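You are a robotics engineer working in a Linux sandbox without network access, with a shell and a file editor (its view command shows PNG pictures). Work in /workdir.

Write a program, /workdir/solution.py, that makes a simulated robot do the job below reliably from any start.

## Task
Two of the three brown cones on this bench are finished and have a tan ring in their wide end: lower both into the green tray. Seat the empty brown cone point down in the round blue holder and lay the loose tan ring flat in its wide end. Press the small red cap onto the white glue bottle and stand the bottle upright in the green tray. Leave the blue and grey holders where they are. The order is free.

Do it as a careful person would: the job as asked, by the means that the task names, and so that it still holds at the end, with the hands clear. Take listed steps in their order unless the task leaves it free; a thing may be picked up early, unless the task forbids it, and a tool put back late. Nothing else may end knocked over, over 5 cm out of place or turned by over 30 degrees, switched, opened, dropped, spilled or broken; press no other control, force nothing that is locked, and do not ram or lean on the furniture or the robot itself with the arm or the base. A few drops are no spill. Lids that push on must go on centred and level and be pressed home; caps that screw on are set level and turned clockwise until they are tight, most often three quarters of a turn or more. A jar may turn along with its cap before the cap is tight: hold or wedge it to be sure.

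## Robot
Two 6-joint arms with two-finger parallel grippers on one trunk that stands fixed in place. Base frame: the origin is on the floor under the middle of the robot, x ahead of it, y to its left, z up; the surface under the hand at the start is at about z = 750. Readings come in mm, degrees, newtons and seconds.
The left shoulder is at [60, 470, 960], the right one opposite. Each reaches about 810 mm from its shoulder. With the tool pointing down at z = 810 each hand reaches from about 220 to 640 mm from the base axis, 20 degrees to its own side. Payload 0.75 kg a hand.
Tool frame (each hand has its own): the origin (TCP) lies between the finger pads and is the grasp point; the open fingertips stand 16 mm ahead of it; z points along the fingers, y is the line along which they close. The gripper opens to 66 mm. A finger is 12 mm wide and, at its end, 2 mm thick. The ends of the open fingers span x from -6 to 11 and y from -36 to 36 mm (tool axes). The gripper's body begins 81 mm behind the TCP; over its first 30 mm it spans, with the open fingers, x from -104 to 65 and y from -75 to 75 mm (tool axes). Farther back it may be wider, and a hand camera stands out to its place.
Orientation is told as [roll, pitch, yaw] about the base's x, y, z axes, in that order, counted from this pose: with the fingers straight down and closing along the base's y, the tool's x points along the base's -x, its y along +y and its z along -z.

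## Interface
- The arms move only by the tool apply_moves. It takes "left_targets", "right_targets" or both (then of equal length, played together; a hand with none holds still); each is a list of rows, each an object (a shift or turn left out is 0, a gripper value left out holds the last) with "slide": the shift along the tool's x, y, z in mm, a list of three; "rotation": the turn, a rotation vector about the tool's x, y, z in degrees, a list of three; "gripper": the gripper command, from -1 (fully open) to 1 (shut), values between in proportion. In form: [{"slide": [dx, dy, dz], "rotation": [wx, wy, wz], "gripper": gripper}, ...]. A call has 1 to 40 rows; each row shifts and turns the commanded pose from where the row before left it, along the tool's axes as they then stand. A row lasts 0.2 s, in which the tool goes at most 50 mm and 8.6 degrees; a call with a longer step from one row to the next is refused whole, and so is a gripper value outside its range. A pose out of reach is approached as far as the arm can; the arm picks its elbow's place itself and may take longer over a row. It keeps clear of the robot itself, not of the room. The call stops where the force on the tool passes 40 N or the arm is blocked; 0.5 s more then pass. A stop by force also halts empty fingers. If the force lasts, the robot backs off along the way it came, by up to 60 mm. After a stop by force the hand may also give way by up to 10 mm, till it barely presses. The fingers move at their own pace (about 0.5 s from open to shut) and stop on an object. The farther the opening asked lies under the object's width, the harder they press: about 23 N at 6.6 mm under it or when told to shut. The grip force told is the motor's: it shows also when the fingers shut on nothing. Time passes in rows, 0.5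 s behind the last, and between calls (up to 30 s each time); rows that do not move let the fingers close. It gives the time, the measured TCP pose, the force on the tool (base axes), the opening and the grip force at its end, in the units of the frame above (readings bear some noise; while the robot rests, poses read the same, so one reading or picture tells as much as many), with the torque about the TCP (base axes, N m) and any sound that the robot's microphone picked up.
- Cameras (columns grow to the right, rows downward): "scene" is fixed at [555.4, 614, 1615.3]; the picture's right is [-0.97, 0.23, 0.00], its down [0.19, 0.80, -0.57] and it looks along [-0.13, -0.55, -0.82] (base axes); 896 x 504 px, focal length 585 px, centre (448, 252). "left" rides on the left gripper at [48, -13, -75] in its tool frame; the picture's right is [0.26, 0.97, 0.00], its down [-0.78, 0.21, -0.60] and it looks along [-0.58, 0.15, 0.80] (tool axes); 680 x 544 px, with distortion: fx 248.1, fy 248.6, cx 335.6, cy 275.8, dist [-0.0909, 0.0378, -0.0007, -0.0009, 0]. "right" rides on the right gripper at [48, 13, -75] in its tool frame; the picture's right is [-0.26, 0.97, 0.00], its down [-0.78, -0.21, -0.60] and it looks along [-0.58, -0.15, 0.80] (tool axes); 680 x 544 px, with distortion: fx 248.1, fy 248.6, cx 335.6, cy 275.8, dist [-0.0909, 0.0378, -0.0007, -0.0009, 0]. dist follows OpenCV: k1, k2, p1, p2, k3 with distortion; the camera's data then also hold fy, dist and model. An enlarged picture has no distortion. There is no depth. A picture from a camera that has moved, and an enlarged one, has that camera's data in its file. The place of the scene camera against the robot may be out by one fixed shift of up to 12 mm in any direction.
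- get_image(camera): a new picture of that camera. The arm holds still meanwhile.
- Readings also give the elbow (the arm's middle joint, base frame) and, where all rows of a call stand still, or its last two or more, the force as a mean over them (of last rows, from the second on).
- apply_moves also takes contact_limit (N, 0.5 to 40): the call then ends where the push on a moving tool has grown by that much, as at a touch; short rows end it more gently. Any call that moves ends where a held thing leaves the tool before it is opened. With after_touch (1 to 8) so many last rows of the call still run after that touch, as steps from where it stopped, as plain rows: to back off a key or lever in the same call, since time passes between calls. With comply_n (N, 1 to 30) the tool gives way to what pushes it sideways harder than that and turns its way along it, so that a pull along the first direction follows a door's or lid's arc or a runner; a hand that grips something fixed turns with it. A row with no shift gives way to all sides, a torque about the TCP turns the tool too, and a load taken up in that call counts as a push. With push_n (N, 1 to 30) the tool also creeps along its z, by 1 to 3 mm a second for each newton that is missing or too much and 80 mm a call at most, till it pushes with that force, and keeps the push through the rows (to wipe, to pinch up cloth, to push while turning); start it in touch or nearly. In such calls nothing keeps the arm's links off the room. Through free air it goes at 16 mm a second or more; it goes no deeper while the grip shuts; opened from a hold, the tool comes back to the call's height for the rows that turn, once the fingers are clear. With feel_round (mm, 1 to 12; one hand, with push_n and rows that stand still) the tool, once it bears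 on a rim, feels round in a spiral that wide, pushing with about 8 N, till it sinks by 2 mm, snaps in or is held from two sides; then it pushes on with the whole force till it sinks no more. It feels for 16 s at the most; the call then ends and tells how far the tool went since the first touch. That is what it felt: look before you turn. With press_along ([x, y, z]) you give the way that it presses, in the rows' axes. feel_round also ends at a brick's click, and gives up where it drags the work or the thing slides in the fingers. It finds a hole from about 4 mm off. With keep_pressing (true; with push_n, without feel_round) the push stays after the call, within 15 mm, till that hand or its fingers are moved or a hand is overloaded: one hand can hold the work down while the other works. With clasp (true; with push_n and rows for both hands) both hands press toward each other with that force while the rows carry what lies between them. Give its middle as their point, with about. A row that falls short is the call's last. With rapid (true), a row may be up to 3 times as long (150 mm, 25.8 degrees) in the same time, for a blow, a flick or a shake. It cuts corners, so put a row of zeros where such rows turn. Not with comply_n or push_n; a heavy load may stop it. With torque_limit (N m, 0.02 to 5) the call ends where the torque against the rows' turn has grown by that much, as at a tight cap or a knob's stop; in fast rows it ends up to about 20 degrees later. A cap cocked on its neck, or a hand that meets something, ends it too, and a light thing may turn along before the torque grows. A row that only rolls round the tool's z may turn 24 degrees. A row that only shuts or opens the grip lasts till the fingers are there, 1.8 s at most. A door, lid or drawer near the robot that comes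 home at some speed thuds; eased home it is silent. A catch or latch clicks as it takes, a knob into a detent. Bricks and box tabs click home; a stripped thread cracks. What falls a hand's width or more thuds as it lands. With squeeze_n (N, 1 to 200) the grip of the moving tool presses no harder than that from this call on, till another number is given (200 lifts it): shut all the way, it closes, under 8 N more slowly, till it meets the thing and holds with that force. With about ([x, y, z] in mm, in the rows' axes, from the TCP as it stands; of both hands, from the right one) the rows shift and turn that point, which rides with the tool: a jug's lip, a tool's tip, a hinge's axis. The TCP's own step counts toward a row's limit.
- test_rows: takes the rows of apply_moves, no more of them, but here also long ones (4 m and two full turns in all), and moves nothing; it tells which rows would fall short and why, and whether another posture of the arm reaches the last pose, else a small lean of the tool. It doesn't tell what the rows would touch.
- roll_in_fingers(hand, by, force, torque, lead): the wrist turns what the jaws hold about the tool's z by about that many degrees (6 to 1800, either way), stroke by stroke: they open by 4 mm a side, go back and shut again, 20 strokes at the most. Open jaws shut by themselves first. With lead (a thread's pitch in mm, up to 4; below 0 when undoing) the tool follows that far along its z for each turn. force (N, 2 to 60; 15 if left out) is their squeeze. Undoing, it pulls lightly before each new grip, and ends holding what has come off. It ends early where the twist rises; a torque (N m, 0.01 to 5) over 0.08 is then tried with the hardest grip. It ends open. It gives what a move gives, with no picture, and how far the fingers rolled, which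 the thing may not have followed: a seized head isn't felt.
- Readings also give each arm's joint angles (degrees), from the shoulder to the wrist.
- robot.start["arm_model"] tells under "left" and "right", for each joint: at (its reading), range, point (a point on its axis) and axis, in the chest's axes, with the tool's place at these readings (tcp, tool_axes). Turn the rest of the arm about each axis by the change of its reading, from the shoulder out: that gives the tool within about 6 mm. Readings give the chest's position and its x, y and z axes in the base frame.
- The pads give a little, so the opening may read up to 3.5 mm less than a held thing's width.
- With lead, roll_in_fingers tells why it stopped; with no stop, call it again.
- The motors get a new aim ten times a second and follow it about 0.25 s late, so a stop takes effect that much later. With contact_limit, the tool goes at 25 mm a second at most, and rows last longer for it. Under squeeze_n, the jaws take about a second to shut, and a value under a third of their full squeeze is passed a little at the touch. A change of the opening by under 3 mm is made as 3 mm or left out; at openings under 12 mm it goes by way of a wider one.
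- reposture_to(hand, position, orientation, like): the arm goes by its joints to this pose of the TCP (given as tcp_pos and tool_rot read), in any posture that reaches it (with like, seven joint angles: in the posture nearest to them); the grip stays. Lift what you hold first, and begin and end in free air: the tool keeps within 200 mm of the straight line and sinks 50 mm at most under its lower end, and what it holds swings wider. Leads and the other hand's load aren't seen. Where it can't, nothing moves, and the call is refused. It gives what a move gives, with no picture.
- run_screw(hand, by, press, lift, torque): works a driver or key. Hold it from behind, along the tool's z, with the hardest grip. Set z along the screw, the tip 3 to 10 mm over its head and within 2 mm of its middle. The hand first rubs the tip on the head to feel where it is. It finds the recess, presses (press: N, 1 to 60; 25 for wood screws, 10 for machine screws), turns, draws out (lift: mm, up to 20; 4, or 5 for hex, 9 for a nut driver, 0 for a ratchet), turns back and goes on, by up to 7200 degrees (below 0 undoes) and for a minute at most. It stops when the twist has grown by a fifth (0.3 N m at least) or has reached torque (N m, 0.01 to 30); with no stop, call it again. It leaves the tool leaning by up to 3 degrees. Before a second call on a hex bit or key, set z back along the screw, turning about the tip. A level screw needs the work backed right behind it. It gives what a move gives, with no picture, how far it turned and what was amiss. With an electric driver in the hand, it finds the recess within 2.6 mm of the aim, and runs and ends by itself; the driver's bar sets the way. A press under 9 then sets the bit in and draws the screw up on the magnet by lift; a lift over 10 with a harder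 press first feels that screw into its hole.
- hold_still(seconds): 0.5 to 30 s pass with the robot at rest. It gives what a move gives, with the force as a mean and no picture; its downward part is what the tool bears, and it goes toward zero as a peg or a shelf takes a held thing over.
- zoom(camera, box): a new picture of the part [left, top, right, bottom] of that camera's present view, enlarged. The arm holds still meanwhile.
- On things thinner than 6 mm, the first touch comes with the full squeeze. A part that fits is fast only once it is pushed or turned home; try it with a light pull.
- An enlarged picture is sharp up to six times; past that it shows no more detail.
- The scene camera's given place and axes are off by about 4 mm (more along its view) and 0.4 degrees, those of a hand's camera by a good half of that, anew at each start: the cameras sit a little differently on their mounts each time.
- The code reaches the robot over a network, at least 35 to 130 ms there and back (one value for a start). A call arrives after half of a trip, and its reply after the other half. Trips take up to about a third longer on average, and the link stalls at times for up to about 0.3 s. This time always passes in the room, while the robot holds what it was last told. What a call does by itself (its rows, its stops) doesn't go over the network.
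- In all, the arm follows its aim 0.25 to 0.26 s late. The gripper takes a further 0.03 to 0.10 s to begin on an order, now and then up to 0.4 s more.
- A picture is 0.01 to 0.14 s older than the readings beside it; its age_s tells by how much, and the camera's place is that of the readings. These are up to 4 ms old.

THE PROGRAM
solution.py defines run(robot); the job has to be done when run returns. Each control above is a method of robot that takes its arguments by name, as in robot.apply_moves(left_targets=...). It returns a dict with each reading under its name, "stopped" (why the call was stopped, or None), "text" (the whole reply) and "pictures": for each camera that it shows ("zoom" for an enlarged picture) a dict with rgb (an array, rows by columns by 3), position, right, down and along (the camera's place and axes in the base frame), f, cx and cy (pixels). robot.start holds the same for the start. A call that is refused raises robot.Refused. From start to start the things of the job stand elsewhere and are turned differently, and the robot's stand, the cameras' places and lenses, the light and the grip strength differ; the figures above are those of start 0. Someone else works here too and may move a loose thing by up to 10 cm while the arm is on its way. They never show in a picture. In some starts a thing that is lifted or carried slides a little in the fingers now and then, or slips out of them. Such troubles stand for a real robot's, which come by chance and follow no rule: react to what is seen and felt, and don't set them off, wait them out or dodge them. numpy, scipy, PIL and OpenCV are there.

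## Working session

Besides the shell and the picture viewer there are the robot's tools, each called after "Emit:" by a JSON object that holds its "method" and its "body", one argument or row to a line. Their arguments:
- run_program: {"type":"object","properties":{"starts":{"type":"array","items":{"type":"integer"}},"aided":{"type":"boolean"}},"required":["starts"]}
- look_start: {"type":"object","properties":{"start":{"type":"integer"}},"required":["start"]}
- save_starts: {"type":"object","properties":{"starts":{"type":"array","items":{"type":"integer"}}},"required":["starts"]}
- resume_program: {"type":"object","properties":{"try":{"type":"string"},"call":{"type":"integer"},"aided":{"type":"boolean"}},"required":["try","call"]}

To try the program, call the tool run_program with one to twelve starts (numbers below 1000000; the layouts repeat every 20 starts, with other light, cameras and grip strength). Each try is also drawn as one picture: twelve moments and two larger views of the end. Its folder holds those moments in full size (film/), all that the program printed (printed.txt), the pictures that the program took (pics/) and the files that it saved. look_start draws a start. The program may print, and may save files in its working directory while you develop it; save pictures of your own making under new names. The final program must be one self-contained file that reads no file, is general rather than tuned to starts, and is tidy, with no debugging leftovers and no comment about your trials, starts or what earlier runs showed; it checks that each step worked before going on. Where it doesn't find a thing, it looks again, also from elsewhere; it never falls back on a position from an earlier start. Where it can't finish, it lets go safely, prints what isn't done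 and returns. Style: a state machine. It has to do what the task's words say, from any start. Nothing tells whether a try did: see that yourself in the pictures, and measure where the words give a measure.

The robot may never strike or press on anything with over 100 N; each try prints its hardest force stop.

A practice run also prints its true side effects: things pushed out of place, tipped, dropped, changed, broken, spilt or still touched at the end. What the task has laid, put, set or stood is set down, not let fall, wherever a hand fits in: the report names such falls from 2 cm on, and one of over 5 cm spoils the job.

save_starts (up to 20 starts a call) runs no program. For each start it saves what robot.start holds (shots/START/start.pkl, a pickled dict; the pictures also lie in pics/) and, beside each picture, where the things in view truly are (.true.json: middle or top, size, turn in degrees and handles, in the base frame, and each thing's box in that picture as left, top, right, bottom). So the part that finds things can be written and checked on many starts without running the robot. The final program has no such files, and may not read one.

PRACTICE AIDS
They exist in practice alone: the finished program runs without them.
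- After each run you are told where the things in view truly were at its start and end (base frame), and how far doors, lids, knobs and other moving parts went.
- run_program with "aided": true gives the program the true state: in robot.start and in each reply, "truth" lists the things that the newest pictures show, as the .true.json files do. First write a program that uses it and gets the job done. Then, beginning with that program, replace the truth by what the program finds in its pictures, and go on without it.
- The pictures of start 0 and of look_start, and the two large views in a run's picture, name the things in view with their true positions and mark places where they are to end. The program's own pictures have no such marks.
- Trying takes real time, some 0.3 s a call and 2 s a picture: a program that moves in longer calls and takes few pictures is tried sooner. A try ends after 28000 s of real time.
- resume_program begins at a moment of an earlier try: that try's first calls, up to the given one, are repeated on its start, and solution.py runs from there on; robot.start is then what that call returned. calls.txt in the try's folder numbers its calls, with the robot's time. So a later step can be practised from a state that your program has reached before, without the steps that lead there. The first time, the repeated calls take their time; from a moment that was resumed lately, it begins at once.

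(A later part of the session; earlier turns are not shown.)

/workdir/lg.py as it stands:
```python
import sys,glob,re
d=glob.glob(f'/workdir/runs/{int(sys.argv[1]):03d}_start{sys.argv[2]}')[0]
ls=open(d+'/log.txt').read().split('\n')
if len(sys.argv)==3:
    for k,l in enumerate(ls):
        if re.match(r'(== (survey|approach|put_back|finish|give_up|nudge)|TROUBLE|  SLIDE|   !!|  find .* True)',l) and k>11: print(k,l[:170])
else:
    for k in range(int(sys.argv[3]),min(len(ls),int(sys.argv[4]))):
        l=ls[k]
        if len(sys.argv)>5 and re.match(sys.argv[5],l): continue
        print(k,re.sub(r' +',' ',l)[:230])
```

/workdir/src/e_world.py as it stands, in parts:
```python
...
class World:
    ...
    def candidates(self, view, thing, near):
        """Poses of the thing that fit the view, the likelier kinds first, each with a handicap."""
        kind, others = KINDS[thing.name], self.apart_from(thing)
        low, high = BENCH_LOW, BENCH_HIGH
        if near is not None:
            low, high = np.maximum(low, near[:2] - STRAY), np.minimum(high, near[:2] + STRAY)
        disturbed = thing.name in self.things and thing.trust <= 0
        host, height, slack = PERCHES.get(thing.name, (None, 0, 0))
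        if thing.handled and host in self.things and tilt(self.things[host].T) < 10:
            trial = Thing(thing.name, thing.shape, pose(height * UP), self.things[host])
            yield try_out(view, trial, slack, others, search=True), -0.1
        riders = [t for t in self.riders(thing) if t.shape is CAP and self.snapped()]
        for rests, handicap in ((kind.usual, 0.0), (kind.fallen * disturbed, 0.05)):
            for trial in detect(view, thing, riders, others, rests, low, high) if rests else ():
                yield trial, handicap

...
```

```bash
cd /workdir && cat src/d_arm.py src/f_plan.py; cat dev_log.py build.py
```

```text
# ---------------------------------------------------------------- arms
# Joints: waist, shoulder, elbow, forearm roll, wrist pitch, wrist roll.

SHOULDER = np.array([60.0, 470.0, 0.0])
UPPER_ARM = np.array([59.55, 0.0, 300.0])
FOREARM = 300.0
HAND = 199.8
FULLY_OPEN = 66.0
LOWEST_JOINTS = np.array([-110, -80, 42, -165, -98, -166])
HIGHEST_JOINTS = np.array([110, 63, 165, 165, 118, 166])
SINGULAR_PITCH = 12.0
STIFFNESS = np.array([2.0, 2.35, 2.6, 0.9, 0.6, 0.3])  # N m for each degree by which a joint trails
ARM_SLACK = np.array([1.5, 1.0, 1.0, 3.0, 3.0, 3.0, 5.0, 5.0, 4.0])
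ARM_DRIFT = np.array([0.1, 0.08, 0.08, 0.3, 0.25, 0.3, 0.3, 0.3, 0.3])
MOUNT_SLACK = np.array([3.0, 3.0, 3.0, 0.25, 0.25, 0.25])


class Trouble(Exception):
    """A step did not go as planned."""


class OutOfReach(Trouble):
    """The arm has no usable posture for a pose."""


def links(shoulder, q):
    """The poses of upper arm, forearm, wrist and tool."""
    upper = pose(shoulder, rot_z(q[0]) @ rot_y(q[1]))
    fore = upper @ pose(UPPER_ARM, rot_y(q[2]))
    wrist = fore @ pose(FOREARM * UP, rot_z(q[3]) @ rot_y(q[4]))
    return upper, fore, wrist, wrist @ pose(HAND * UP, rot_z(q[5]))


def joint_levers(shoulder, q):
    """The nudge about the base's origin that a degree of each joint gives the tool."""
    upper, fore, wrist, _ = links(shoulder, q)
    axes = np.array([UP, upper[:3, 1], fore[:3, 1], fore[:3, 2], wrist[:3, 1], wrist[:3, 2]])
    points = np.array([link[:3, 3] for link in (upper, upper, fore, wrist, wrist, wrist)])
    return np.c_[np.radians(np.cross(points, axes)), axes].T


def solutions(shoulder, T):
    """Joints for the tool poses, for both signs of the wrist pitch; NaN where out of reach."""
    way = T[..., :3, 3] - HAND * T[..., :3, 2] - shoulder
    out, length = np.hypot(way[..., 0], way[..., 1]), np.linalg.norm(UPPER_ARM)
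    cosine = ((way ** 2).sum(-1) - length ** 2 - FOREARM ** 2) / (2 * length * FOREARM)
    bend = np.arccos(np.where(np.abs(cosine) < 1, cosine, np.nan))
    lean = np.arctan2(out, way[..., 2]) - np.arctan2(FOREARM * np.sin(bend), length + FOREARM * np.cos(bend))
    crank = np.arctan2(UPPER_ARM[0], UPPER_ARM[2])
    arm = np.degrees([np.arctan2(way[..., 1], way[..., 0]), lean - crank, bend + crank])
    W = rot_y(-arm[1] - arm[2]) @ rot_z(-arm[0]) @ T[..., :3, :3]
    return np.array([np.stack([*arm, *np.degrees([np.arctan2(k * W[..., 1, 2], k * W[..., 0, 2]),
                                                  k * np.arccos(np.clip(W[..., 2, 2], -1, 1)),
                                                  np.arctan2(k * W[..., 2, 1], -k * W[..., 2, 0])])], -1)
                     for k in (1, -1)])


def row(A, B):
    """The row of apply_moves that leads from pose A to pose B."""
    step = inverse(A) @ B
    return {"slide": step[:3, 3].tolist(), "rotation": to_rotvec(step[:3, :3]).tolist()}


class Arm:
    """One arm. q holds the joints as read; T is the true tool pose, as far as pictures tell it."""

    def __init__(self, robot, side, belief, sounds):
        self.robot, self.side, self.belief, self.sounds = robot, side, belief, sounds
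        self.outward = 1 if side == "left" else -1
        self.signs = np.array([-self.outward, 1, 1, -self.outward, 1, -self.outward])
        self.shoulder = robot.start["chest position"] + self.outward * SHOULDER * [self.outward, 1, 1]
        self.errors = np.zeros(9)
        self.extra_lead = np.zeros((3, 6))
        self.q, self.held, self.in_step = None, None, False
        belief.restart(self, ARM_SLACK)
        self.note(robot.start)
        self.command = self.q + self.lead(self.q, 0)
        self.mount = inverse(self.read(self.q)) @ camera_pose(robot.start["pictures"][side])
        self.camera = Body(self.mount, self)
        belief.restart(self.camera, MOUNT_SLACK)

    def read(self, q):
        return links(self.shoulder, q)[3]

    def true(self, q):
        return shifted(self.read(q + self.errors[:6]), self.errors[6:])

    def solve(self, T):
        """The joint readings at which the tool is truly at the poses, for both wrist postures."""
        return solutions(self.shoulder, shifted(T, -self.errors[6:])) - self.errors[:6]

    def nearest(self, T, q):
        options = self.solve(T)
        options[:, 3::2] = q[3::2] + wrap(options[:, 3::2] - q[3::2])
        if np.isnan(options).any():
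            raise OutOfReach("out of reach")
        return options[np.abs(options - q).sum(1).argmin()]

    def levers(self):
        return {self: np.c_[joint_levers(self.shoulder + self.errors[6:], self.q + self.errors[:6]), np.eye(6, 3)]}

    def correct(self, step):
        self.errors = self.errors + step
        self.T = self.true(self.q)

    def take_pose(self, T, q):
        """Adopts the joints near q that give the tool pose as read, which is finer than they are."""
        J = np.linalg.solve(lever(T[:3, 3]), joint_levers(self.shoulder, q)) * np.repeat([1, 3], 3)[:, None]
        miss = difference(T, self.read(q)) * np.repeat([1, 3], 3)
        q = q + np.linalg.solve(J.T @ J + 0.05 * np.eye(6), J.T @ miss)
        if self.q is not None:
            self.belief.loosen(self, ARM_DRIFT * np.sqrt(min(np.abs(q - self.q).max() / 30, 2)))
        self.q, self.T = q, self.true(q)

    def note(self, reply):
        R = Rotation.from_euler("xyz", reply[f"{self.side}_tool_rot"], degrees=True).as_matrix()
        joints = np.delete(reply[f"{self.side}_joint angles"], 2) * self.signs
        self.take_pose(pose(reply[f"{self.side}_tcp_pos"], R @ FINGERS_DOWN), joints)
        self.opening = reply[f"{self.side}_opening"]
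        self.reply = reply

    def blades(self, opening=None):
        half = (self.opening if opening is None else opening) / 2
        return [Thing("finger", BLADES[side], pose([0, side * half, 0]), self) for side in (1, -1)]

    def behind_blades(self, opening=None):
        half = (self.opening if opening is None else opening) / 2
        return [Thing("knuckle", KNUCKLES[side], pose([0, side * half, 0]), self) for side in (1, -1)] \
            + [Thing("palm", PALM, np.eye(4), self)]

    def hand(self, opening=None):
        return self.blades(opening) + self.behind_blades(opening) + [Thing("wrist", WRIST, np.eye(4), self)]

    def whole(self):
        upper, fore = links(self.shoulder, self.q)[:2]
        return self.hand() + [Thing("link", LINK, T) for T in (upper @ pose(UPPER_ARM * [0.4, 0, 0]), fore)]

    def lead(self, q, way):
        """How far the command must lie ahead of each joint to move it that way, or to hold it (0)."""
        upper, fore, wrist, tool = (link[:3, 3] @ level(q[0]) / 300 for link in links(np.zeros(3), q))
        on_shoulder = 0.45 * fore + 0.4 * wrist + 0.15 * tool - upper
        on_elbow = 0.65 * wrist + 0.35 * tool - fore
        sag = np.array([0, 1.08 * on_shoulder, 0.4 * on_elbow, 0, 0, 0])
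        friction = np.array([0.18, 0.55 + 0.6 * abs(on_shoulder), 0.5, 0.2, 0.35, 0.22])
        return way * friction - sag + self.extra_lead[way, np.arange(6)]

    def call(self, control, **arguments):
        try:
            reply = control(**arguments)
        except self.robot.Refused as refusal:
            raise Trouble(f"refused: {refusal}") from refusal
        self.note(reply)
        self.sounds += re.findall(r"\b(snap|pop)\b", reply["text"])
        if reply["stopped"] or np.abs(self.q - self.command).max() > 15:
            self.command, self.in_step = self.q + self.lead(self.q, 0), False
            raise Trouble(f"stopped: {reply['stopped'] or 'fell short'}")
        return reply

    def send(self, commands, pace, **options):
        """Moves the command through these joint values, at most pace mm a row."""
        rows, ends = [], []
        previous = self.command
        for command in commands:
            mm, degrees = np.linalg.norm(difference(self.read(command), self.read(previous)).reshape(2, 3), axis=1)
            n = int(max(mm / pace, degrees / 6, np.abs(command - previous).max() / 7)) + 1
            steps = np.linspace(previous, command, n + 1)
            rows += [row(self.read(a), self.read(b)) for a, b in zip(steps, steps[1:])]
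            ends += list(steps[1:])
            previous = command
        for first in range(0, len(rows), 40):
            self.command = ends[:first + 40][-1]
            self.call(self.robot.apply_moves, **{f"{self.side}_targets": rows[first:first + 40]}, **options)

    def follow(self, path, learn=True):
        """Takes the joints along the path, one point a row, and leaves them at rest."""
        commands, previous = [], self.q
        total = np.abs(np.diff(np.vstack([self.q, path]), axis=0)).sum(0)
        way = np.zeros(6, int)
        for q in path:
            before, way = way, (np.sign(q - previous) * (total > [0.05, 0.05, 0.07, 0.2, 0.15, 0.4])).astype(int)
            if (way != before)[:3].any():
                commands.append(previous + self.lead(previous, way))
            commands.append(q + self.lead(q, way))
            previous = q
        self.send(commands + commands[-1:] * 2 + [previous + self.lead(previous, 0)], 45)
        if learn:
            extra = self.extra_lead[way, np.arange(6)] + 0.5 * (previous - self.q) * np.abs(way)
            self.extra_lead[way, np.arange(6)] = np.clip(extra, -0.7, 0.7)

    def line(self, T, pace):
        """The joints on the straight way to the tool pose."""
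        path = [self.q]
        for step in between(self.T, T, pace, 5):
            path.append(self.nearest(step, path[-1]))
        return np.array(path[1:])

    def swing(self, start, end, pace):
        """The joints on the straight way in joint space."""
        coarse = np.array([self.read(q)[:3, 3] for q in np.linspace(start, end, 7)])
        length = 6 * np.linalg.norm(np.diff(coarse, axis=0), axis=1).max()
        return np.linspace(start, end, int(max(length / pace, np.abs(end - start).max() / 6)) + 2)[1:]

    def miss(self, T):
        """How far the fingertips are from where they would be at the tool pose."""
        tips = box((4,), (-20, 20), (10,))
        return np.linalg.norm(apply(T, tips) - apply(self.T, tips), axis=1).max()

    def move(self, T, pace=20, tolerance=np.inf):
        """Goes straight to the tool pose and corrects itself until it is within the tolerance."""
        self.follow(self.line(T, pace))
        for _ in range(4):
            if self.miss(T) <= tolerance:
                break
            self.follow(self.line(T, pace))
        return self.miss(T)

    def press(self, T, force, until):
        """Presses straight down towards the tool pose, ever harder until told or up to this force.

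        The soft joints would make the tool skid sideways, so each joint is given its own share of
        the load, and what the tool still strays from the vertical through T is corrected.
        """
        correction = np.zeros(6)
        for load in np.arange(3, force + 1, 3):
            q = self.nearest(shifted(T, (self.T[2, 3] - T[2, 3]) * UP), self.q)
            correction += 0.6 * (q - self.q)
            J = np.linalg.solve(lever(T[:3, 3]), joint_levers(self.shoulder, q))
            unloaded, share = q + self.lead(q, 0) + correction, -load * np.degrees(J[2]) / 1000 / STIFFNESS
            self.send([unloaded + share] * 2, 10)
            if until() or self.T[2, 3] < T[2, 3] - 10:
                break
        self.send([unloaded + share / 3] * 2, 10)

    def reposture(self, q):
        command, before = q + self.lead(q, 0), self.command
        T, self.command = self.read(command), command
        try:
            self.call(self.robot.reposture_to, hand=self.side, position=T[:3, 3].tolist(),
                      orientation=Rotation.from_matrix(T[:3, :3] @ FINGERS_DOWN).as_euler("xyz", degrees=True).tolist(),
                      like=np.insert(command * self.signs, 2, 0).tolist())
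        except Trouble:
            self.command = before if self.command is command else self.command
            raise
        self.in_step = True

    def grip(self, opening, **options):
        value = float(np.clip(1 - 2 * opening / FULLY_OPEN, -1, 1))
        self.call(self.robot.apply_moves, **{f"{self.side}_targets": [{"gripper": value}, {}]}, **options)


# ---------------------------------------------------------------- planning

ROOMY = 30.0
CONE_CENTROID = 66.0
Way = collections.namedtuple("Way", "cost arm pose q")


class Obstacles:
    """What a moving hand has to keep clear of. Fingers and load may come close to the things aimed at."""

    def __init__(self, world, arm, aimed_at=(), carried=None):
        things = [t for t in world.things.values() if carried is None or carried not in (t, t.carrier)]
        things += [part for other in world.arms.values() if other is not arm for part in other.hand()]
        clouds = [(t, apply(t.T, t.shape.cloud)) for t in things]
        self.all = cKDTree(np.vstack([cloud for _, cloud in clouds]))
        self.beside = cKDTree(np.vstack([c for t, c in clouds if t not in aimed_at and t.carrier not in aimed_at]))

    def room(self, solids, T, exact=True):
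        """The room that the solids, posed in the tool frame, have at T. Inexact: of their corners only."""
        room = np.full(T.shape[:-2], ROOMY)
        for solid in solids:
            S = T @ solid.local
            points = solid.shape.corners @ np.swapaxes(S[..., :3, :3], -1, -2) + S[..., None, :3, 3]
            bulky = solid.name in ("palm", "wrist")
            tree = self.all if bulky else self.beside
            if exact:
                near = tree.data[tree.query_ball_point(apply(S, solid.centre), solid.shape.radius + ROOMY)]
                gap = min(part.gap(apply(inverse(S), near), ROOMY) for part in solid.shape.parts)
            else:
                gap = tree.query(points, distance_upper_bound=ROOMY)[0].min(-1)
            room = np.minimum(room, np.minimum(gap, PLATFORM.depths(points).min(-1)) + (0 if bulky else 4))
            if solid.shape.colour == "black":
                room = np.minimum(room, points[..., 2].min(-1) - BENCH_Z + (0 if bulky else 6))
        return room


def load_of(world, thing, grip):
    """The thing and what rides on it, as solids in the tool frame."""
    return [thing.at(inverse(grip))] + [t.at(inverse(grip) @ t.local) for t in world.riders(thing)]


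def postures(arm, runs):
    """The best joints for each run of tool poses, and how awkward they are (infinite if unusable)."""
    q = arm.solve(runs)
    usable = ((q > LOWEST_JOINTS) & (q < HIGHEST_JOINTS)).all((-1, -2)) \
        & (np.abs(q[..., 4]) > SINGULAR_PITCH).all(-1) & (np.ptp(q, axis=-2) < 50).all(-1)
    cost = (0.15 * np.maximum(70 - q[..., 2], 0) + 0.25 * np.maximum(28 - np.abs(q[..., 4]), 0)
            + 0.01 * np.abs(q[..., 3]) + 0.05 * np.maximum(np.abs(q[..., 3]) - 100, 0) + 0.005 * np.abs(q[..., 5]))
    cost = np.where(usable, cost.max(-1), np.inf)
    best = cost.argmin(0), np.arange(len(runs))
    return q[best], cost[best]


def backed(T, distance):
    return shifted(T, -distance * T[..., :3, 2])


def cramp(room):
    return np.where(room < 6, np.inf, 0.2 * np.maximum(25 - room, 0) + 0.6 * np.maximum(12 - room, 0))


def ways(arm, poses, runs, costs, bound, room):
    """The poses whose runs the arm can make, cheapest first. The exact room is only reckoned when needed."""
    q, awkward = postures(arm, runs)
    costs = costs + awkward
    usable = np.flatnonzero(costs < np.inf)
    queue = sorted((cost, False, k) for cost, k in zip(costs[usable] + cramp(bound(runs[usable])), usable))[:150]
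    while queue and queue[0][0] < np.inf:
        cost, checked, k = heapq.heappop(queue)
        if checked:
            yield Way(cost, arm, poses[k], q[k, 0])
        else:
            heapq.heappush(queue, (costs[k] + cramp(room(poses[k], runs[k])), True, k))


def picks(world, arm, thing):
    """Ways to take the thing; their poses are the tool's in the thing's frame."""
    kind, holder = KINDS[thing.name], world.holder_of(thing) or thing
    T = thing.T @ kind.grips
    runs = np.stack([backed(T, kind.standoff), backed(T, kind.standoff / 2), T, shifted(T, kind.lift * UP)], 1)
    around, lifting = Obstacles(world, arm, [thing, holder]), Obstacles(world, arm, [holder], thing)
    hand = arm.hand(kind.opening)

    def room(grip, run):
        return min(*(around.room(hand, T) for T in run[:3]), lifting.room(hand + load_of(world, thing, grip), run[3]))

    costs = kind.grip_costs + np.where(T[:, 2, 2] > -0.2, np.inf, 0)
    return ways(arm, kind.grips, runs, costs, lambda runs: around.room(hand, runs[:, 2], False), room)


def tray_places(world, thing, grip):
    """Poses in the tray's frame at which to let the thing go, with the cost of falling and crowding."""
    tray, turns = world.things["tray"], rot_z(np.array(ALL_ROUND))
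    if thing.shape is CONE:
        R = (turns[:, None, None] @ rot_y(np.array([80, 71, 62]))[:, None] @ turns).reshape(-1, 3, 3)
        centroid, gap = CONE_CENTROID, 2.0
    else:
        R, centroid, gap = turns, 30.0, 0.0
    R = R[(R @ grip[:3, 2])[:, 2] < -0.45]
    points = R @ (thing.shape.points - centroid * UP).T
    low, high = points.min(2), points.max(2)
    spots = box(range(-80, 81, 20), range(-100, 101, 20), (TRAY_FLOOR[2],))[:, None]
    to_wall = (TRAY_FLOOR - np.maximum(spots + high, -spots - low))[..., :2].min(-1)
    on_bench = apply(tray.T, spots)
    taken = [t.middle for t in world.things.values() if t is not thing and t.shape in (CONE, BOTTLE)]
    for cone in (world.things.get(name) for name in ("first cone", "second cone")):
        if cone and cone is not thing and thing.shape is CONE and not world.in_tray(cone):
            shoulder = min((arm.shoulder for arm in world.arms.values()), key=lambda s: np.linalg.norm(s - cone.middle))
            taken.append(0.25 * tray.position + 0.75 * on_bench[np.linalg.norm(on_bench - shoulder, axis=-1).argmin(), 0])
    apart = np.linalg.norm((on_bench - taken)[..., :2], axis=-1).min(1, keepdims=True)
    costs = (0.4 * (low[:, 2].max(initial=-np.inf) - low[:, 2]) + 0.1 * np.maximum(25 - to_wall, 0)
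             + 0.12 * np.maximum(110 - apart, 0) + 2 * (1 + (R @ grip[:3, 2])[:, 2]))
    usable = (to_wall > 8) & (apart > 50)
    return pose(spots + (gap - low[:, 2:]) * UP - centroid * R[:, :, 2], R)[usable], costs[usable]


def seats(thing, grip):
    """Poses in its host's frame at which to let the thing go, with the cost of meeting a socket askew."""
    if thing.shape is RING:
        tips = apply(grip, BLADE_POINTS)[:, 2].min()
        return pose((CONE.height + 3 - tips) * UP, rot_z(np.arange(0, 360, 60))), 0.0
    turns = np.arange(0, 360, 10)
    if thing.shape is CAP:
        return pose(CAP_SEAT * UP, rot_z(turns)), 0.0
    askew = np.abs(wrap(turns, 60))
    return pose((CONE_SEAT + 1 + askew[:, None] / 4) * UP, rot_z(turns)), 0.8 * askew


def hover_height(thing, host):
    return 65.0 if host.shape in (TRAY, BLUE_HOLDER) else 35.0 if thing.shape is RING else 55.0


def places(world, arm, thing, host, grip):
    """Ways to bring the thing, held with this grip, to its host; their poses are in the host's frame."""
    kind = KINDS[thing.name]
    poses, costs = tray_places(world, thing, grip) if host.shape is TRAY else seats(thing, grip)
    T = host.T @ poses @ grip
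    runs = np.stack([shifted(T, hover_height(thing, host) * UP), T, backed(T, kind.standoff)], 1)
    around = Obstacles(world, arm, [] if host.shape is TRAY else [host], thing)
    hand = arm.hand(kind.opening)
    loaded = hand + load_of(world, thing, grip)

    def room(_, run):
        return min(around.room(loaded, run[0]), around.room(loaded, run[1]), around.room(hand, run[2]))

    return ways(arm, poses, runs, costs, lambda runs: around.room(loaded, runs[:, 1], False), room)


def plan_transfer(world, thing, host):
    """The way of taking the thing that serves best for the whole transfer, or None."""
    best, lowest, feasible = None, np.inf, 0
    options = heapq.merge(*(picks(world, arm, thing) for arm in world.arms.values()), key=lambda way: way.cost)
    for pick in itertools.islice(options, 80):
        if pick.cost >= lowest or feasible >= (8 if host.shape is TRAY else 40):
            break
        place = next(places(world, pick.arm, thing, host, pick.pose), None)
        feasible += place is not None
        if place and pick.cost + place.cost < lowest:
            best, lowest = pick, pick.cost + place.cost
    return best and best._replace(cost=lowest)


def raised(arm, q, height):
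    """The joints with the shoulder drawn back until the tool is at least that high."""
    for lift in range(0, 60, 2):
        lifted = q - lift * np.eye(6)[1]
        if arm.true(lifted)[2, 3] >= height:
            break
    return lifted


def stretches(arm, start, end):
    """The joint path, cut in two where the wrist would straighten, which rows cannot pass."""
    if start[4] * end[4] > 0:
        return [arm.swing(start, end, 40)]
    straight = start + (end - start) * start[4] / (start[4] - end[4])
    bend = 0.8 * SINGULAR_PITCH * np.sign(end[4]) * np.eye(6)[4]
    return [arm.swing(start, straight - bend, 40), np.vstack([straight + bend, arm.swing(straight + bend, end, 40)])]


def travel(world, arm, goal):
    """Takes the arm to these joints: up, across above everything, and down."""
    solids = arm.hand() + (load_of(world, arm.held, inverse(arm.held.local)) if arm.held else [])
    obstacles = Obstacles(world, arm, carried=arm.held)
    for height in range(900, 1200, 30):
        start, end = raised(arm, arm.q, height), raised(arm, goal, height)
        across = stretches(arm, start, end)
        if all(obstacles.room(solids, arm.true(q)) >= ROOMY for q in np.vstack(across)):
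            break
    else:
        raise Trouble("no clear way")
    up = arm.swing(arm.q, start, 30) if start[1] < arm.q[1] else np.zeros((0, 6))
    if not arm.in_step:
        if len(up):
            arm.follow(up)
        arm.reposture(start)
    else:
        across[0] = np.vstack([up, across[0]])
    across[-1] = np.vstack([across[-1], arm.swing(end, goal, 25)])
    arm.follow(across[0])
    for stretch in across[1:]:
        arm.reposture(stretch[0])
        arm.follow(stretch[1:])


def park(world, arm):
    """Folds the arm back over the robot's own platform, out of the way and out of the picture."""
    T = pose(arm.shoulder + 265 * level(-60 * arm.outward) + 90 * UP, aim(-60 * arm.outward, 85))
    goal = solutions(arm.shoulder, T)[0]
    if np.abs(goal - arm.q).max() > 5:
        travel(world, arm, goal)


def go(world, arm, goal):
    """Takes the arm to these joints once the other one is out of the way."""
    for other in world.arms.values():
        if other is not arm:
            park(world, other)
    travel(world, arm, goal)


def lookout(point, arms):
    """An arm and its joints from which its camera overlooks the point."""
    options = []
    for arm in arms:
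        axes = [aim(bearing(point - arm.shoulder), dip) for dip in (68, 60, 75, 50)]
        q, cost = postures(arm, np.array([[backed(pose(point + 40 * UP, R), 190 / -R[2, 2])] for R in axes]))
        cost = cost + np.arange(len(axes)) + np.linalg.norm(point - arm.shoulder) / 100
        options.append((cost.min(), arm, q[cost.argmin(), 0]))
    cost, arm, q = min(options, key=lambda option: option[0])
    if np.isinf(cost):
        raise OutOfReach("no view of that place")
    return arm, q


import pickle,time,io
np.set_printoptions(precision=1,suppress=True,linewidth=200)
_LOG=open('log.txt','w'); _N=[0]; _T0=time.time(); _LAST={}
def L(*a): print(*a,file=_LOG,flush=True)
_SHAPES={k:v for k,v in list(globals().items()) if isinstance(v,Shape)}
for _s in (1,-1): _SHAPES['BLADES%d'%_s]=BLADES[_s]; _SHAPES['KNUCKLES%d'%_s]=KNUCKLES[_s]
def _plain(w,view):
    def ref(b): return None if b is None else ('arm',b.side) if isinstance(b,Arm) else ('thing',b.name)
    def own(o):
        if o is w.scene: return ('scene',)
        for h,a in w.arms.items():
            if o is a.camera: return ('camera',h)
        return ref(o)
    return dict(cov=w.belief.covariance.astype(np.float64),spans=[(own(o),s.start,s.stop) for o,s in w.belief.spans.items()],scene=w.scene.local,
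        arms={h:dict(q=a.q,errors=a.errors,opening=a.opening,held=a.held and a.held.name,camera=a.camera.local) for h,a in w.arms.items()},
        things={n:dict(local=t.local,carrier=ref(t.carrier),wit=t.witnesses) for n,t in w.things.items()},
        cam=view.camera.carrier.side if view.camera.carrier else 'scene',meta=view.meta,truth=_LAST.get('truth'))
_vinit=View.__init__
def _vi(self,picture,*a,**k): _vinit(self,picture,*a,**k); self.meta={k:v for k,v in picture.items() if k!='rgb'}
View.__init__=_vi
_TN={CONE:('finished cone','brown cone'),RING:('tan ring',),CAP:('glue bottle cap',),BOTTLE:('glue bottle',),TRAY:('green packing tray',),BLUE_HOLDER:('cone holder',),GREY_HOLDER:('cone holder',)}
def _err(t):
    c=[x for x in _LAST.get('truth') or [] if x['name'] in _TN[t.shape] and 'centre' in x]
    if not c: return ''
    x=min(c,key=lambda x:np.linalg.norm(t.middle-x['centre'])); return ' e%s t%d/%d'%(np.round(t.middle-x['centre']).astype(int),tilt(t.T),x['tilt'])
_look=World.look
def _lk(w,view,wanted=None):
    _N[0]+=1; st=_plain(w,view); pickle.dump(st,open('s%03d.pkl'%_N[0],'wb')); cv2.imwrite('s%03d.png'%_N[0],view.rgb[...,::-1])
    t0=time.time(); r=_look(w,view,wanted); job=_LAST['job']
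    L(' look %d %s %.1fs'%(_N[0],st['cam'],time.time()-t0),' | '.join('%s %.1f %.2f%s'%(n[:4],t.seen,t.quality,_err(t) if t in (job.thing,job.host) else '') for n,t in w.things.items() if t.seen>0.1 or t in (job.thing,job.host)),'MOVED' if r else '',[t.name for t in r] or '')
    a=view.camera.carrier
    if a and job.thing: L('     errors',a.errors,'in tool',apply(inverse(a.T),job.thing.middle),'axis',(a.T[:3,:3].T@job.thing.T[:3,2]*100).round(),'doubt %.1f'%w.belief.doubt(job.thing,job.host if a.held else a))
    im=(255*(view.rgb/255.)**0.7).astype(np.uint8); al=list(w.things.values())+view.blinds
    for t in list(w.things.values())+[b for b in view.blinds if b.name=='finger' and b.carrier is a]:
        if not view.covers(t): continue
        o=Outline(view,t,al)
        if o.count<1: continue
        off,ww=o.measure(4)
        for uv,d,k in zip(o.uv,off,ww):
            x,y=np.round(uv).astype(int); im[max(y,0):y+2,max(x,0):x+2]=(0,255,0) if k>0.4 and abs(d)<1.5 else (255,0,255)
    cv2.imwrite('a%03d.jpg'%_N[0],im[...,::-1])
    return r
World.look=_lk
_find=World.find
def _fd(w,view,name,near=None):
    t0=time.time(); r=_find(w,view,name,near); t=w.things.get(name)
    L('  find',name,r,'%.1fs'%(time.time()-t0),*(('%.2f'%t.trust,t.middle,_err(t)) if r else ())); return r
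World.find=_fd
_fs=World.follow_slide
def _fsl(w,view,t):
    T=t.local; _fs(w,view,t)
    if t.local is not T: L('  SLIDE',apply(t.local,t.centre)-apply(T,t.centre),difference(t.local,T)[3:])
World.follow_slide=_fsl
class _Rob:
    def __init__(s,r): s._r=r; s.start=r.start; s.Refused=r.Refused; s.n=0
    def __getattr__(s,k):
        f=getattr(s._r,k)
        def g(**a):
            r=f(**a); s.n+=1
            if 'truth' in r and r.get('pictures'): _LAST['truth']=r['truth']
            if 't' in r: _LAST['t']=r['t']
            if k in('apply_moves','reposture_to'):
                tx=r['text']
                odd=[l for l in tx.split('\n') if not l.startswith(('t:','left_','right_','chest','left joints allow','right joints allow'))]
                if r['stopped'] or odd: L('   !!',s.n,k,r['stopped'],' / '.join(odd)[:300],r.get('heard'))
            return r
        return g
_move=Arm.move
def _mv(a,T,pace=20,tolerance=np.inf):
    n=a.robot.n; r=_move(a,T,pace,tolerance); L('   move %s calls %d..%d miss %.1f'%(T[:3,3],n+1,a.robot.n,r),difference(a.T,T),'F',np.array(a.reply[a.side+'_force'])); return r
Arm.move=_mv
_grip=Arm.grip
def _gp(a,o,**k): _grip(a,o,**k); L('   grip',o,'->',a.opening,a.reply[a.side+'_gripper_force'])
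Arm.grip=_gp
_press=Arm.press
def _pr(a,T,*x,**k):
    send=a.send
    def sd(*y,**z): send(*y,**z); L('    press',a.robot.n,difference(a.T,T),'cmd',a.command-a.q,'F',np.array(a.reply[a.side+'_force']),a.opening)
    a.send=sd
    try: return _press(a,T,*x,**k)
    finally: del a.send
Arm.press=_pr
def _wrap(name):
    f=getattr(Job,name)
    def g(self):
        L('==',name,self.thing and self.thing.name,'call',self.world.robot.n,'t',_LAST.get('t'),'real %d'%(time.time()-_T0))
        try: r=f(self)
        except Trouble as e: L('TROUBLE',e); raise
        way=self.pick if name=='choose' and r==self.approach else self.place if name=='carry' else None
        if way: L('   way',self.thing.name,self.arm.side,'%.1f'%way.cost,way.q.round())
        return r
    g.__name__=name; setattr(Job,name,g)
for _n in 'survey choose approach grip carry lower press release check recover finish put_back nudge give_up review'.split():
    if hasattr(Job,_n): _wrap(_n)
def run(robot):
    job=Job(_Rob(robot)); _LAST['job']=job; job.run()
import sys,glob,ast
dev=sys.argv[1:] 
src=''.join(open(f).read() for f in sorted(glob.glob('/workdir/src/[a-y]_*.py')))
src=src.rstrip('\n')+'\n'
if dev:
    src="import os\nos.environ['OPENBLAS_NUM_THREADS']='1'\n"+src+'\n'+open('/workdir/watchdog.txt').read().replace('LIMIT',dev[0])+''.join(open(f).read() for f in dev[1:])
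ast.parse(src); open('/workdir/solution.py','w').write(src); print(len(src.split('\n')),'lines')
```

```bash
cd /workdir && sed -i 's/(kind.fallen \* disturbed, 0.05)/(kind.fallen if disturbed else [], 0.05)/' src/e_world.py && python build.py && timeout 500 python d2.py 19 0 2>&1 | tail -20; python build.py 2400 dev_log.py; cat d2.py | head -40; tail -3 mon.txt
```

```text
1796 lines
start 19
  scene 3.5|tr 1.0 0.63 0.6* !37|bl 0.9 0.74 0.7*|gr 0.8 0.71 0.7*|fi 0.7 0.96 0.9*|se 1.0 0.91 0.9*|em 0.7 0.79 0.8*|ri 1.0 0.95 0.9*|ca 1.0 0.99 0.9*|bo 1.0 0.72 0.7*
  right 2.2|tr 0.8 0.75 0.7*|bl 0.8 0.99 1.6|gr 0.0 0.00 0.7|fi 0.6 0.98 1.8|se 0.8 0.66 1.6|em 0.0 0.00 0.8|ri 1.0 0.79 1.7|ca 0.1 0.00 0.9|bo 1.0 0.51 1.2
  right 0.5|tr 0.7 0.81 1.5|bl 0.4 1.00 2.4|gr 0.7 0.81 1.5|fi 0.0 0.00 1.8|se 1.0 0.73 2.3|em 0.7 0.99 1.7|ri 0.0 0.00 1.7|ca 1.0 1.00 1.8|bo 1.0 0.62 1.9
start 0
  scene 2.9|tr 1.0 0.95 0.9*|bl 1.0 0.70 0.7*|gr 0.9 0.72 0.7*|fi 0.7 0.99 0.9*|se 1.0 1.00 0.9*|em 0.7 0.91 0.9*|ri 1.0 0.76 0.8*|bo 1.0 0.74 0.7*
  left  2.2|tr 0.7 0.85 0.8*|bl 0.4 0.98 1.5|gr 0.1 0.00 0.7|fi 1.0 0.95 1.8|se 1.0 0.89 1.8|em 0.0 0.00 0.9|ri 0.0 0.00 0.8|bo 0.7 0.53 1.3|ca 1.0 0.78 0.8* !187
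  right 3.7|tr 0.7 0.71 1.6|bl 0.4 1.00 2.3|gr 0.6 0.89 1.6|fi 0.0 0.00 1.8|se 1.0 0.87 2.7|em 0.7 0.92 1.8|ri 0.0 0.00 0.8|bo 1.0 0.46 1.7|ca 1.0 0.24 -0.5 !188
1901 lines
from lib import *
class Fake:
    class Refused(Exception): pass
    def __init__(s,start): s.start=start
ims=[]
for s in [int(a) for a in sys.argv[1:]] or (0,3,4,7,8,12,13,14,16,19):
    d=f'runs/007_start{s}/'; log=pickle.load(open(d+'log.pkl','rb')); st=pickle.load(open(f'shots/{s}/start.pkl','rb')); tr=truth_things(s)
    w=World(Fake(st)); files=[f[:-4] for f in sorted(glob.glob(d+'pics/*.png'))[3:]]
    log.insert(1,('scene',log[0][1],None)); print('start',s)
    doubt=lambda:[n for n in KINDS if n not in w.things or w.things[n].trust<1]
    for k,(f,(cam,state,_)) in enumerate(zip(files,log)):
        if k==1: continue
        t0=time.time()
        for h,a in w.arms.items(): a.note(state[h])
        v=w.view(cam,loadpic(f)); D=doubt(); w.look(v); t1=time.time()
        got=[n for n in KINDS if n in D+doubt() and w.find(v,n)]
        l='  %-5s %.1f'%(cam,time.time()-t1)
        for n,t in w.things.items():
            e=min([np.linalg.norm((t.position-x.position)[:2]) for x in tr.values() if x.shape is t.shape],default=-1)
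            l+='|%s %.1f %.2f %.1f%s%s'%(n[:2],t.seen,t.quality,t.trust,'*'*(n in got),' !%d'%e if e>20 else '')
        print(l); ims.append(draw(v,list(w.things.values())))
tile(ims[:6],3,'pics/m.png',0.6)
21:10:14 693 16 0.32
21:11:14 345 3 0.35
21:12:14 505 5 0.35
```

Emit:
{"method": "run_program", "body": {
  "starts": [0,3,4,5],
  "aided": true
}}

```text
start 0: the program ran to its end; ended at 905 s after 421 calls; force stops 0; side effects: none; picture: runs/012_start0/film.png
truly, at the start (base frame, mm): finished cone middle [405.0, 243.0, 804.0], turned -90.0 degrees; green packing tray middle [620.0, 93.0, 775.0], turned -90.0 degrees; finished cone middle [450.0, -97.0, 804.0], turned -90.0 degrees; brown cone middle [636.0, 342.0, 799.0], turned -152.0 degrees; blue cone holder top [405.0, 243.0, 755.0], turned -90.0 degrees; tan ring middle [374.0, 381.0, 758.0], turned -14.0 degrees; glue bottle middle [395.0, -4.0, 804.0], turned 101.0 degrees; green packing tray top [620.0, 93.0, 754.0], turned -90.0 degrees; cone holder middle [450.0, -97.0, 776.0], turned -90.0 degrees; glue bottle cap middle [400.0, -180.0, 767.0], turned -90.0 degrees; cone holder middle [405.0, 243.0, 776.0], turned -90.0 degrees; marker pen middle [700.0, -157.0, 759.0], turned -90.0 degrees
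truly, at the end (base frame, mm): finished cone middle [600.0, 59.0, 772.0], turned -104.0 degrees; green packing tray middle [620.0, 93.0, 775.0], turned -90.0 degrees; finished cone middle [450.0, -97.0, 804.0], turned -90.0 degrees; brown cone middle [404.0, 243.0, 804.0], turned 150.0 degrees; blue cone holder top [404.0, 243.0, 755.0], turned -90.0 degrees; tan ring middle [404.0, 243.0, 845.0], turned -90.0 degrees; glue bottle middle [395.0, -4.0, 804.0], turned 100.0 degrees; green packing tray top [620.0, 93.0, 754.0], turned -90.0 degrees; cone holder middle [404.0, 243.0, 776.0], turned -90.0 degrees; glue bottle cap middle [395.0, -4.0, 845.0], turned -91.0 degrees; cone holder middle [450.0, -97.0, 776.0], turned -90.0 degrees
approach: the bottle has moved
approach: the bottle has moved
approach: the bottle has moved
approach: the bottle has moved
approach: the bottle has moved
approach: the bottle has moved
approach: the bottle has moved
Not done: a finished cone is not in the tray; the bottle does not stand in the tray

start 3: the program ran to its end; ended at 461 s after 191 calls; force stops 0; side effects: none; picture: runs/012_start3/film.png
truly, at the start (base frame, mm): finished cone middle [405.0, 16.0, 804.0], turned -90.0 degrees; green packing tray middle [620.0, -134.0, 775.0], turned -90.0 degrees; finished cone middle [450.0, -324.0, 804.0], turned -90.0 degrees; brown cone middle [497.0, 139.0, 799.0], turned -68.0 degrees; blue cone holder top [405.0, 16.0, 755.0], turned -90.0 degrees; tan ring middle [384.0, 232.0, 758.0], turned 37.0 degrees; glue bottle middle [400.0, -219.0, 804.0], turned -179.0 degrees; green packing tray top [620.0, -134.0, 754.0], turned -90.0 degrees; glue bottle cap middle [400.0, -80.0, 767.0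], turned -90.0 degrees; cone holder middle [450.0, -324.0, 776.0], turned -90.0 degrees; cone holder middle [405.0, 16.0, 776.0], turned -90.0 degrees
truly, at the end (base frame, mm): finished cone middle [601.0, -155.0, 772.0], turned -179.0 degrees; green packing tray middle [620.0, -134.0, 775.0], turned -90.0 degrees; finished cone middle [406.0, 17.0, 804.0], turned -30.0 degrees; brown cone middle [497.0, 139.0, 799.0], turned -68.0 degrees; blue cone holder top [406.0, 17.0, 755.0], turned -90.0 degrees; tan ring middle [405.0, 16.0, 858.0], turned 90.0 degrees; glue bottle middle [401.0, -219.0, 804.0], turned -179.0 degrees; green packing tray top [620.0, -134.0, 754.0], turned -90.0 degrees; glue bottle cap middle [401.0, -219.0, 845.0], turned -73.0 degrees; cone holder middle [450.0, -324.0, 776.0], turned -89.0 degrees; cone holder middle [406.0, 17.0, 776.0], turned -90.0 degrees
approach: the bottle has moved
approach: the bottle has moved
approach: the bottle has moved
approach: the bottle has moved
approach: the bottle has moved
approach: the bottle has moved
approach: the bottle has moved
Not done: a finished cone is not in the tray; the bottle does not stand in the tray; the ring does not lie flat in its cone

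start 4: the program ran to its end; ended at 940 s after 475 calls; force stops 0; side effects: none; picture: runs/012_start4/film.png
truly, at the start (base frame, mm): finished cone middle [405.0, -87.0, 804.0], turned -90.0 degrees; green packing tray middle [649.0, -215.0, 775.0], turned 178.0 degrees; finished cone middle [450.0, -427.0, 804.0], turned -90.0 degrees; brown cone middle [568.0, 49.0, 799.0], turned -82.0 degrees; blue cone holder top [405.0, -87.0, 755.0], turned -90.0 degrees; tan ring middle [421.0, 118.0, 758.0], turned -143.0 degrees; glue bottle middle [400.0, -315.0, 804.0], turned -90.0 degrees; green packing tray top [649.0, -215.0, 754.0], turned 178.0 degrees; cone holder middle [405.0, -87.0, 776.0], turned -90.0 degrees; glue bottle cap middle [400.0, -180.0, 767.0], turned -90.0 degrees
truly, at the end (base frame, mm): finished cone middle [405.0, -87.0, 804.0], turned -90.0 degrees; green packing tray middle [649.0, -215.0, 775.0], turned 178.0 degrees; finished cone middle [640.0, -259.0, 772.0], turned -152.0 degrees; brown cone middle [568.0, 49.0, 799.0], turned -82.0 degrees; blue cone holder top [405.0, -87.0, 755.0], turned -90.0 degrees; tan ring middle [422.0, 127.0, 758.0], turned -141.0 degrees; glue bottle middle [401.0, -315.0, 804.0], turned -90.0 degrees; green packing tray top [649.0, -215.0, 754.0], turned 178.0 degrees; glue bottle cap middle [401.0, -315.0, 845.0], turned -138.0 degrees; cone holder middle [405.0, -87.0, 776.0], turned -90.0 degrees; cone holder middle [449.0, -426.0, 776.0], turned -90.0 degrees
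truly, parts that move: drill chuck turns from 0 (shut) to 360 (open) degrees: 0 at the start, 0 to 0 on the way, 0 at the end
approach: the bottle has moved
approach: the bottle has moved
approach: the bottle has moved
approach: the bottle has moved
approach: the bottle has moved
approach: the bottle has moved
approach: the bottle has moved
lower: the ring has slid in the fingers
lower: the bottle has moved
carry: the bottle has moved
carry: the bottle has moved
carry: the bottle has moved
carry: the bottle has moved
Not done: a finished cone is not in the tray; the bottle does not stand in the tray; the ring does not lie flat in its cone

start 5: the program ran to its end; ended at 472 s after 247 calls; force stops 0; side effects: none; picture: runs/012_start5/film.png
truly, at the start (base frame, mm): finished cone middle [405.0, 17.0, 804.0], turned -90.0 degrees; green packing tray middle [629.0, -96.0, 775.0], turned 91.0 degrees; finished cone middle [450.0, -323.0, 804.0], turned -90.0 degrees; brown cone middle [634.0, 114.0, 799.0], turned -46.0 degrees; blue cone holder top [405.0, 17.0, 755.0], turned -90.0 degrees; tan ring middle [444.0, 261.0, 758.0], turned 122.0 degrees; glue bottle middle [422.0, -131.0, 804.0], turned 122.0 degrees; green packing tray top [629.0, -96.0, 754.0], turned 91.0 degrees; cone holder middle [405.0, 17.0, 776.0], turned -90.0 degrees; glue bottle cap middle [400.0, -180.0, 767.0], turned -90.0 degrees; cone holder middle [450.0, -323.0, 776.0], turned -90.0 degrees
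truly, at the end (base frame, mm): finished cone middle [614.0, -123.0, 772.0], turned -179.0 degrees; green packing tray middle [629.0, -96.0, 775.0], turned 91.0 degrees; finished cone middle [567.0, -58.0, 772.0], turned 62.0 degrees; brown cone middle [405.0, 16.0, 804.0], turned -90.0 degrees; blue cone holder top [405.0, 16.0, 755.0], turned -90.0 degrees; tan ring middle [405.0, 16.0, 845.0], turned -29.0 degrees; glue bottle middle [423.0, -131.0, 804.0], turned 122.0 degrees; green packing tray top [629.0, -96.0, 754.0], turned 91.0 degrees; glue bottle cap middle [423.0, -131.0, 845.0], turned -162.0 degrees; cone holder middle [449.0, -322.0, 776.0], turned -89.0 degrees; cone holder middle [405.0, 16.0, 776.0], turned -90.0 degrees
approach: the bottle has moved
approach: the bottle has moved
approach: the bottle has moved
approach: the bottle has moved
approach: the bottle has moved
approach: the bottle has moved
approach: the bottle has moved
Not done: the bottle does not stand in the tray
```

```bash
cd /workdir && python lg.py 012 5 | cut -c1-220 | head -70
```

```text
26   find bottle True 0.7s 0.65 [ 421.3 -130.9  804. ]  e[-1  0  0] t0/0
37 == approach first cone call 15 t 39.5 real 55
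71 == approach cap call 39 t 87.4 real 142
101    !! 62 apply_moves None heard: snap snap
112 == approach bottle call 66 t 135.6 real 208
114   find bottle True 0.3s 0.75 [ 422.4 -130.3  804.1]  e[-1  1  0] t0/0
117 TROUBLE the bottle has moved
120 == survey bottle call 70 t 144.2 real 217
122   find bottle True 0.9s 0.76 [ 422.4 -129.9  804.1]  e[-1  1  0] t0/0
124   find bottle True 0.4s 0.75 [ 422.5 -130.3  804.1]  e[0 1 0] t0/0
127   find bottle True 0.9s 0.69 [ 421.6 -130.8  804. ]  e[-1  0  0] t0/0
129   find bottle True 0.5s 0.76 [ 422.6 -130.4  804.1]  e[0 1 0] t0/0
132   find bottle True 0.9s 0.71 [ 422.3 -130.5  804. ]  e[-1  1  0] t0/0
137 == approach bottle call 79 t 158.3 real 245
139   find bottle True 0.3s 0.74 [ 422.6 -130.4  804.1]  e[0 1 0] t0/0
142 TROUBLE the bottle has moved
145 == survey bottle call 83 t 168.1 real 255
147   find bottle True 1.0s 0.76 [ 422.3 -129.9  804. ]  e[-1  1  0] t0/0
149   find bottle True 0.5s 0.76 [ 422.4 -130.3  804.1]  e[-1  1  0] t0/0
152   find bottle True 0.9s 0.68 [ 421.4 -131.   804. ]  e[-2  0  0] t0/0
154   find bottle True 0.5s 0.76 [ 422.5 -130.5  804.1]  e[0 1 0] t0/0
157   find bottle True 0.9s 0.72 [ 422.5 -130.2  804. ]  e[0 1 0] t0/0
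162 == approach second cone call 92 t 181.8 real 285
195 == approach bottle call 116 t 229.5 real 347
197   find bottle True 0.3s 0.74 [ 422.4 -130.6  804.1]  e[-1  0  0] t0/0
200 TROUBLE the bottle has moved
203 == survey bottle call 120 t 241.2 real 359
205   find bottle True 1.0s 0.76 [ 422.3 -130.1  804.1]  e[-1  1  0] t0/0
206   find grey holder True 0.0s 0.90 [ 448.2 -320.5  775.1]  e[-1  1 -1] t0/0
209   find bottle True 0.5s 0.76 [ 422.4 -130.6  804.1]  e[-1  0  0] t0/0
213   find bottle True 1.0s 0.68 [ 421.7 -130.8  804.1]  e[-1  0  0] t0/0
215   find bottle True 0.5s 0.76 [ 422.4 -130.7  804.1]  e[-1  0  0] t0/0
218   find bottle True 1.0s 0.73 [ 422.4 -130.2  804. ]  e[-1  1  0] t0/0
223 == approach bottle call 129 t 255.1 real 389
225   find bottle True 0.3s 0.75 [ 422.5 -130.6  804.1]  e[-1  0  0] t0/0
228 TROUBLE the bottle has moved
231 == survey bottle call 133 t 264.1 real 398
233   find bottle True 0.9s 0.77 [ 422.2 -130.1  804. ]  e[-1  1  0] t0/0
235   find bottle True 0.5s 0.76 [ 422.4 -130.5  804.1]  e[-1  0  0] t0/0
238   find bottle True 0.9s 0.68 [ 421.6 -130.9  804. ]  e[-1  0  0] t0/0
240   find bottle True 0.5s 0.77 [ 422.5 -130.6  804.1]  e[-1  0  0] t0/0
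243   find bottle True 0.9s 0.71 [ 422.2 -130.6  804. ]  e[-1  0  0] t0/0
248 == approach bottle call 142 t 277.9 real 428
250   find bottle True 0.3s 0.75 [ 422.3 -130.9  804. ]  e[-1  0  0] t0/0
253 TROUBLE the bottle has moved
256 == survey bottle call 146 t 286.6 real 437
258   find bottle True 0.9s 0.76 [ 422.2 -130.1  804. ]  e[-1  1  0] t0/0
260   find bottle True 0.5s 0.76 [ 422.4 -130.5  804.1]  e[-1  0  0] t0/0
263   find bottle True 0.9s 0.67 [ 421.7 -130.9  804.1]  e[-1  0  0] t0/0
265   find bottle True 0.4s 0.76 [ 422.4 -130.8  804.1]  e[-1  0  0] t0/0
268   find bottle True 0.9s 0.70 [ 422.3 -130.6  804.1]  e[-1  0  0] t0/0
273 == approach bottle call 155 t 300.0 real 463
275   find bottle True 0.2s 0.76 [ 422.6 -130.9  804.1]  e[0 0 0] t0/0
278 TROUBLE the bottle has moved
281 == survey bottle call 159 t 309.4 real 475
283   find bottle True 1.0s 0.76 [ 422.1 -130.2  804. ]  e[-1  1  0] t0/0
285   find bottle True 0.5s 0.76 [ 422.3 -130.6  804.1]  e[-1  0  0] t0/0
288   find bottle True 0.9s 0.69 [ 421.5 -131.   804. ]  e[-2  0  0] t0/0
290   find bottle True 0.5s 0.77 [ 422.3 -130.8  804. ]  e[-1  0  0] t0/0
293   find bottle True 1.0s 0.70 [ 422. -131.  804.]  e[-1  0  0] t0/0
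298 == approach bottle call 168 t 323.7 real 507
300   find bottle True 0.2s 0.75 [ 422.4 -130.7  804. ]  e[-1  0  0] t0/0
303 TROUBLE the bottle has moved
306 == survey bottle call 172 t 332.6 real 520
308   find bottle True 1.0s 0.77 [ 422.1 -130.1  804. ]  e[-1  1  0] t0/0
310   find bottle True 0.5s 0.76 [ 422.3 -130.6  804.1]  e[-1  0  0] t0/0
313   find bottle True 0.9s 0.68 [ 421.6 -131.   804.1]  e[-1  0  0] t0/0
315   find bottle True 0.6s 0.76 [ 422.4 -130.8  804.1]  e[-1  0  0] t0/0
318   find bottle True 0.9s 0.71 [ 422.6 -130.5  804.1]  e[0 0 0] t0/0
323 == approach empty cone call 181 t 346.5 real 556
```

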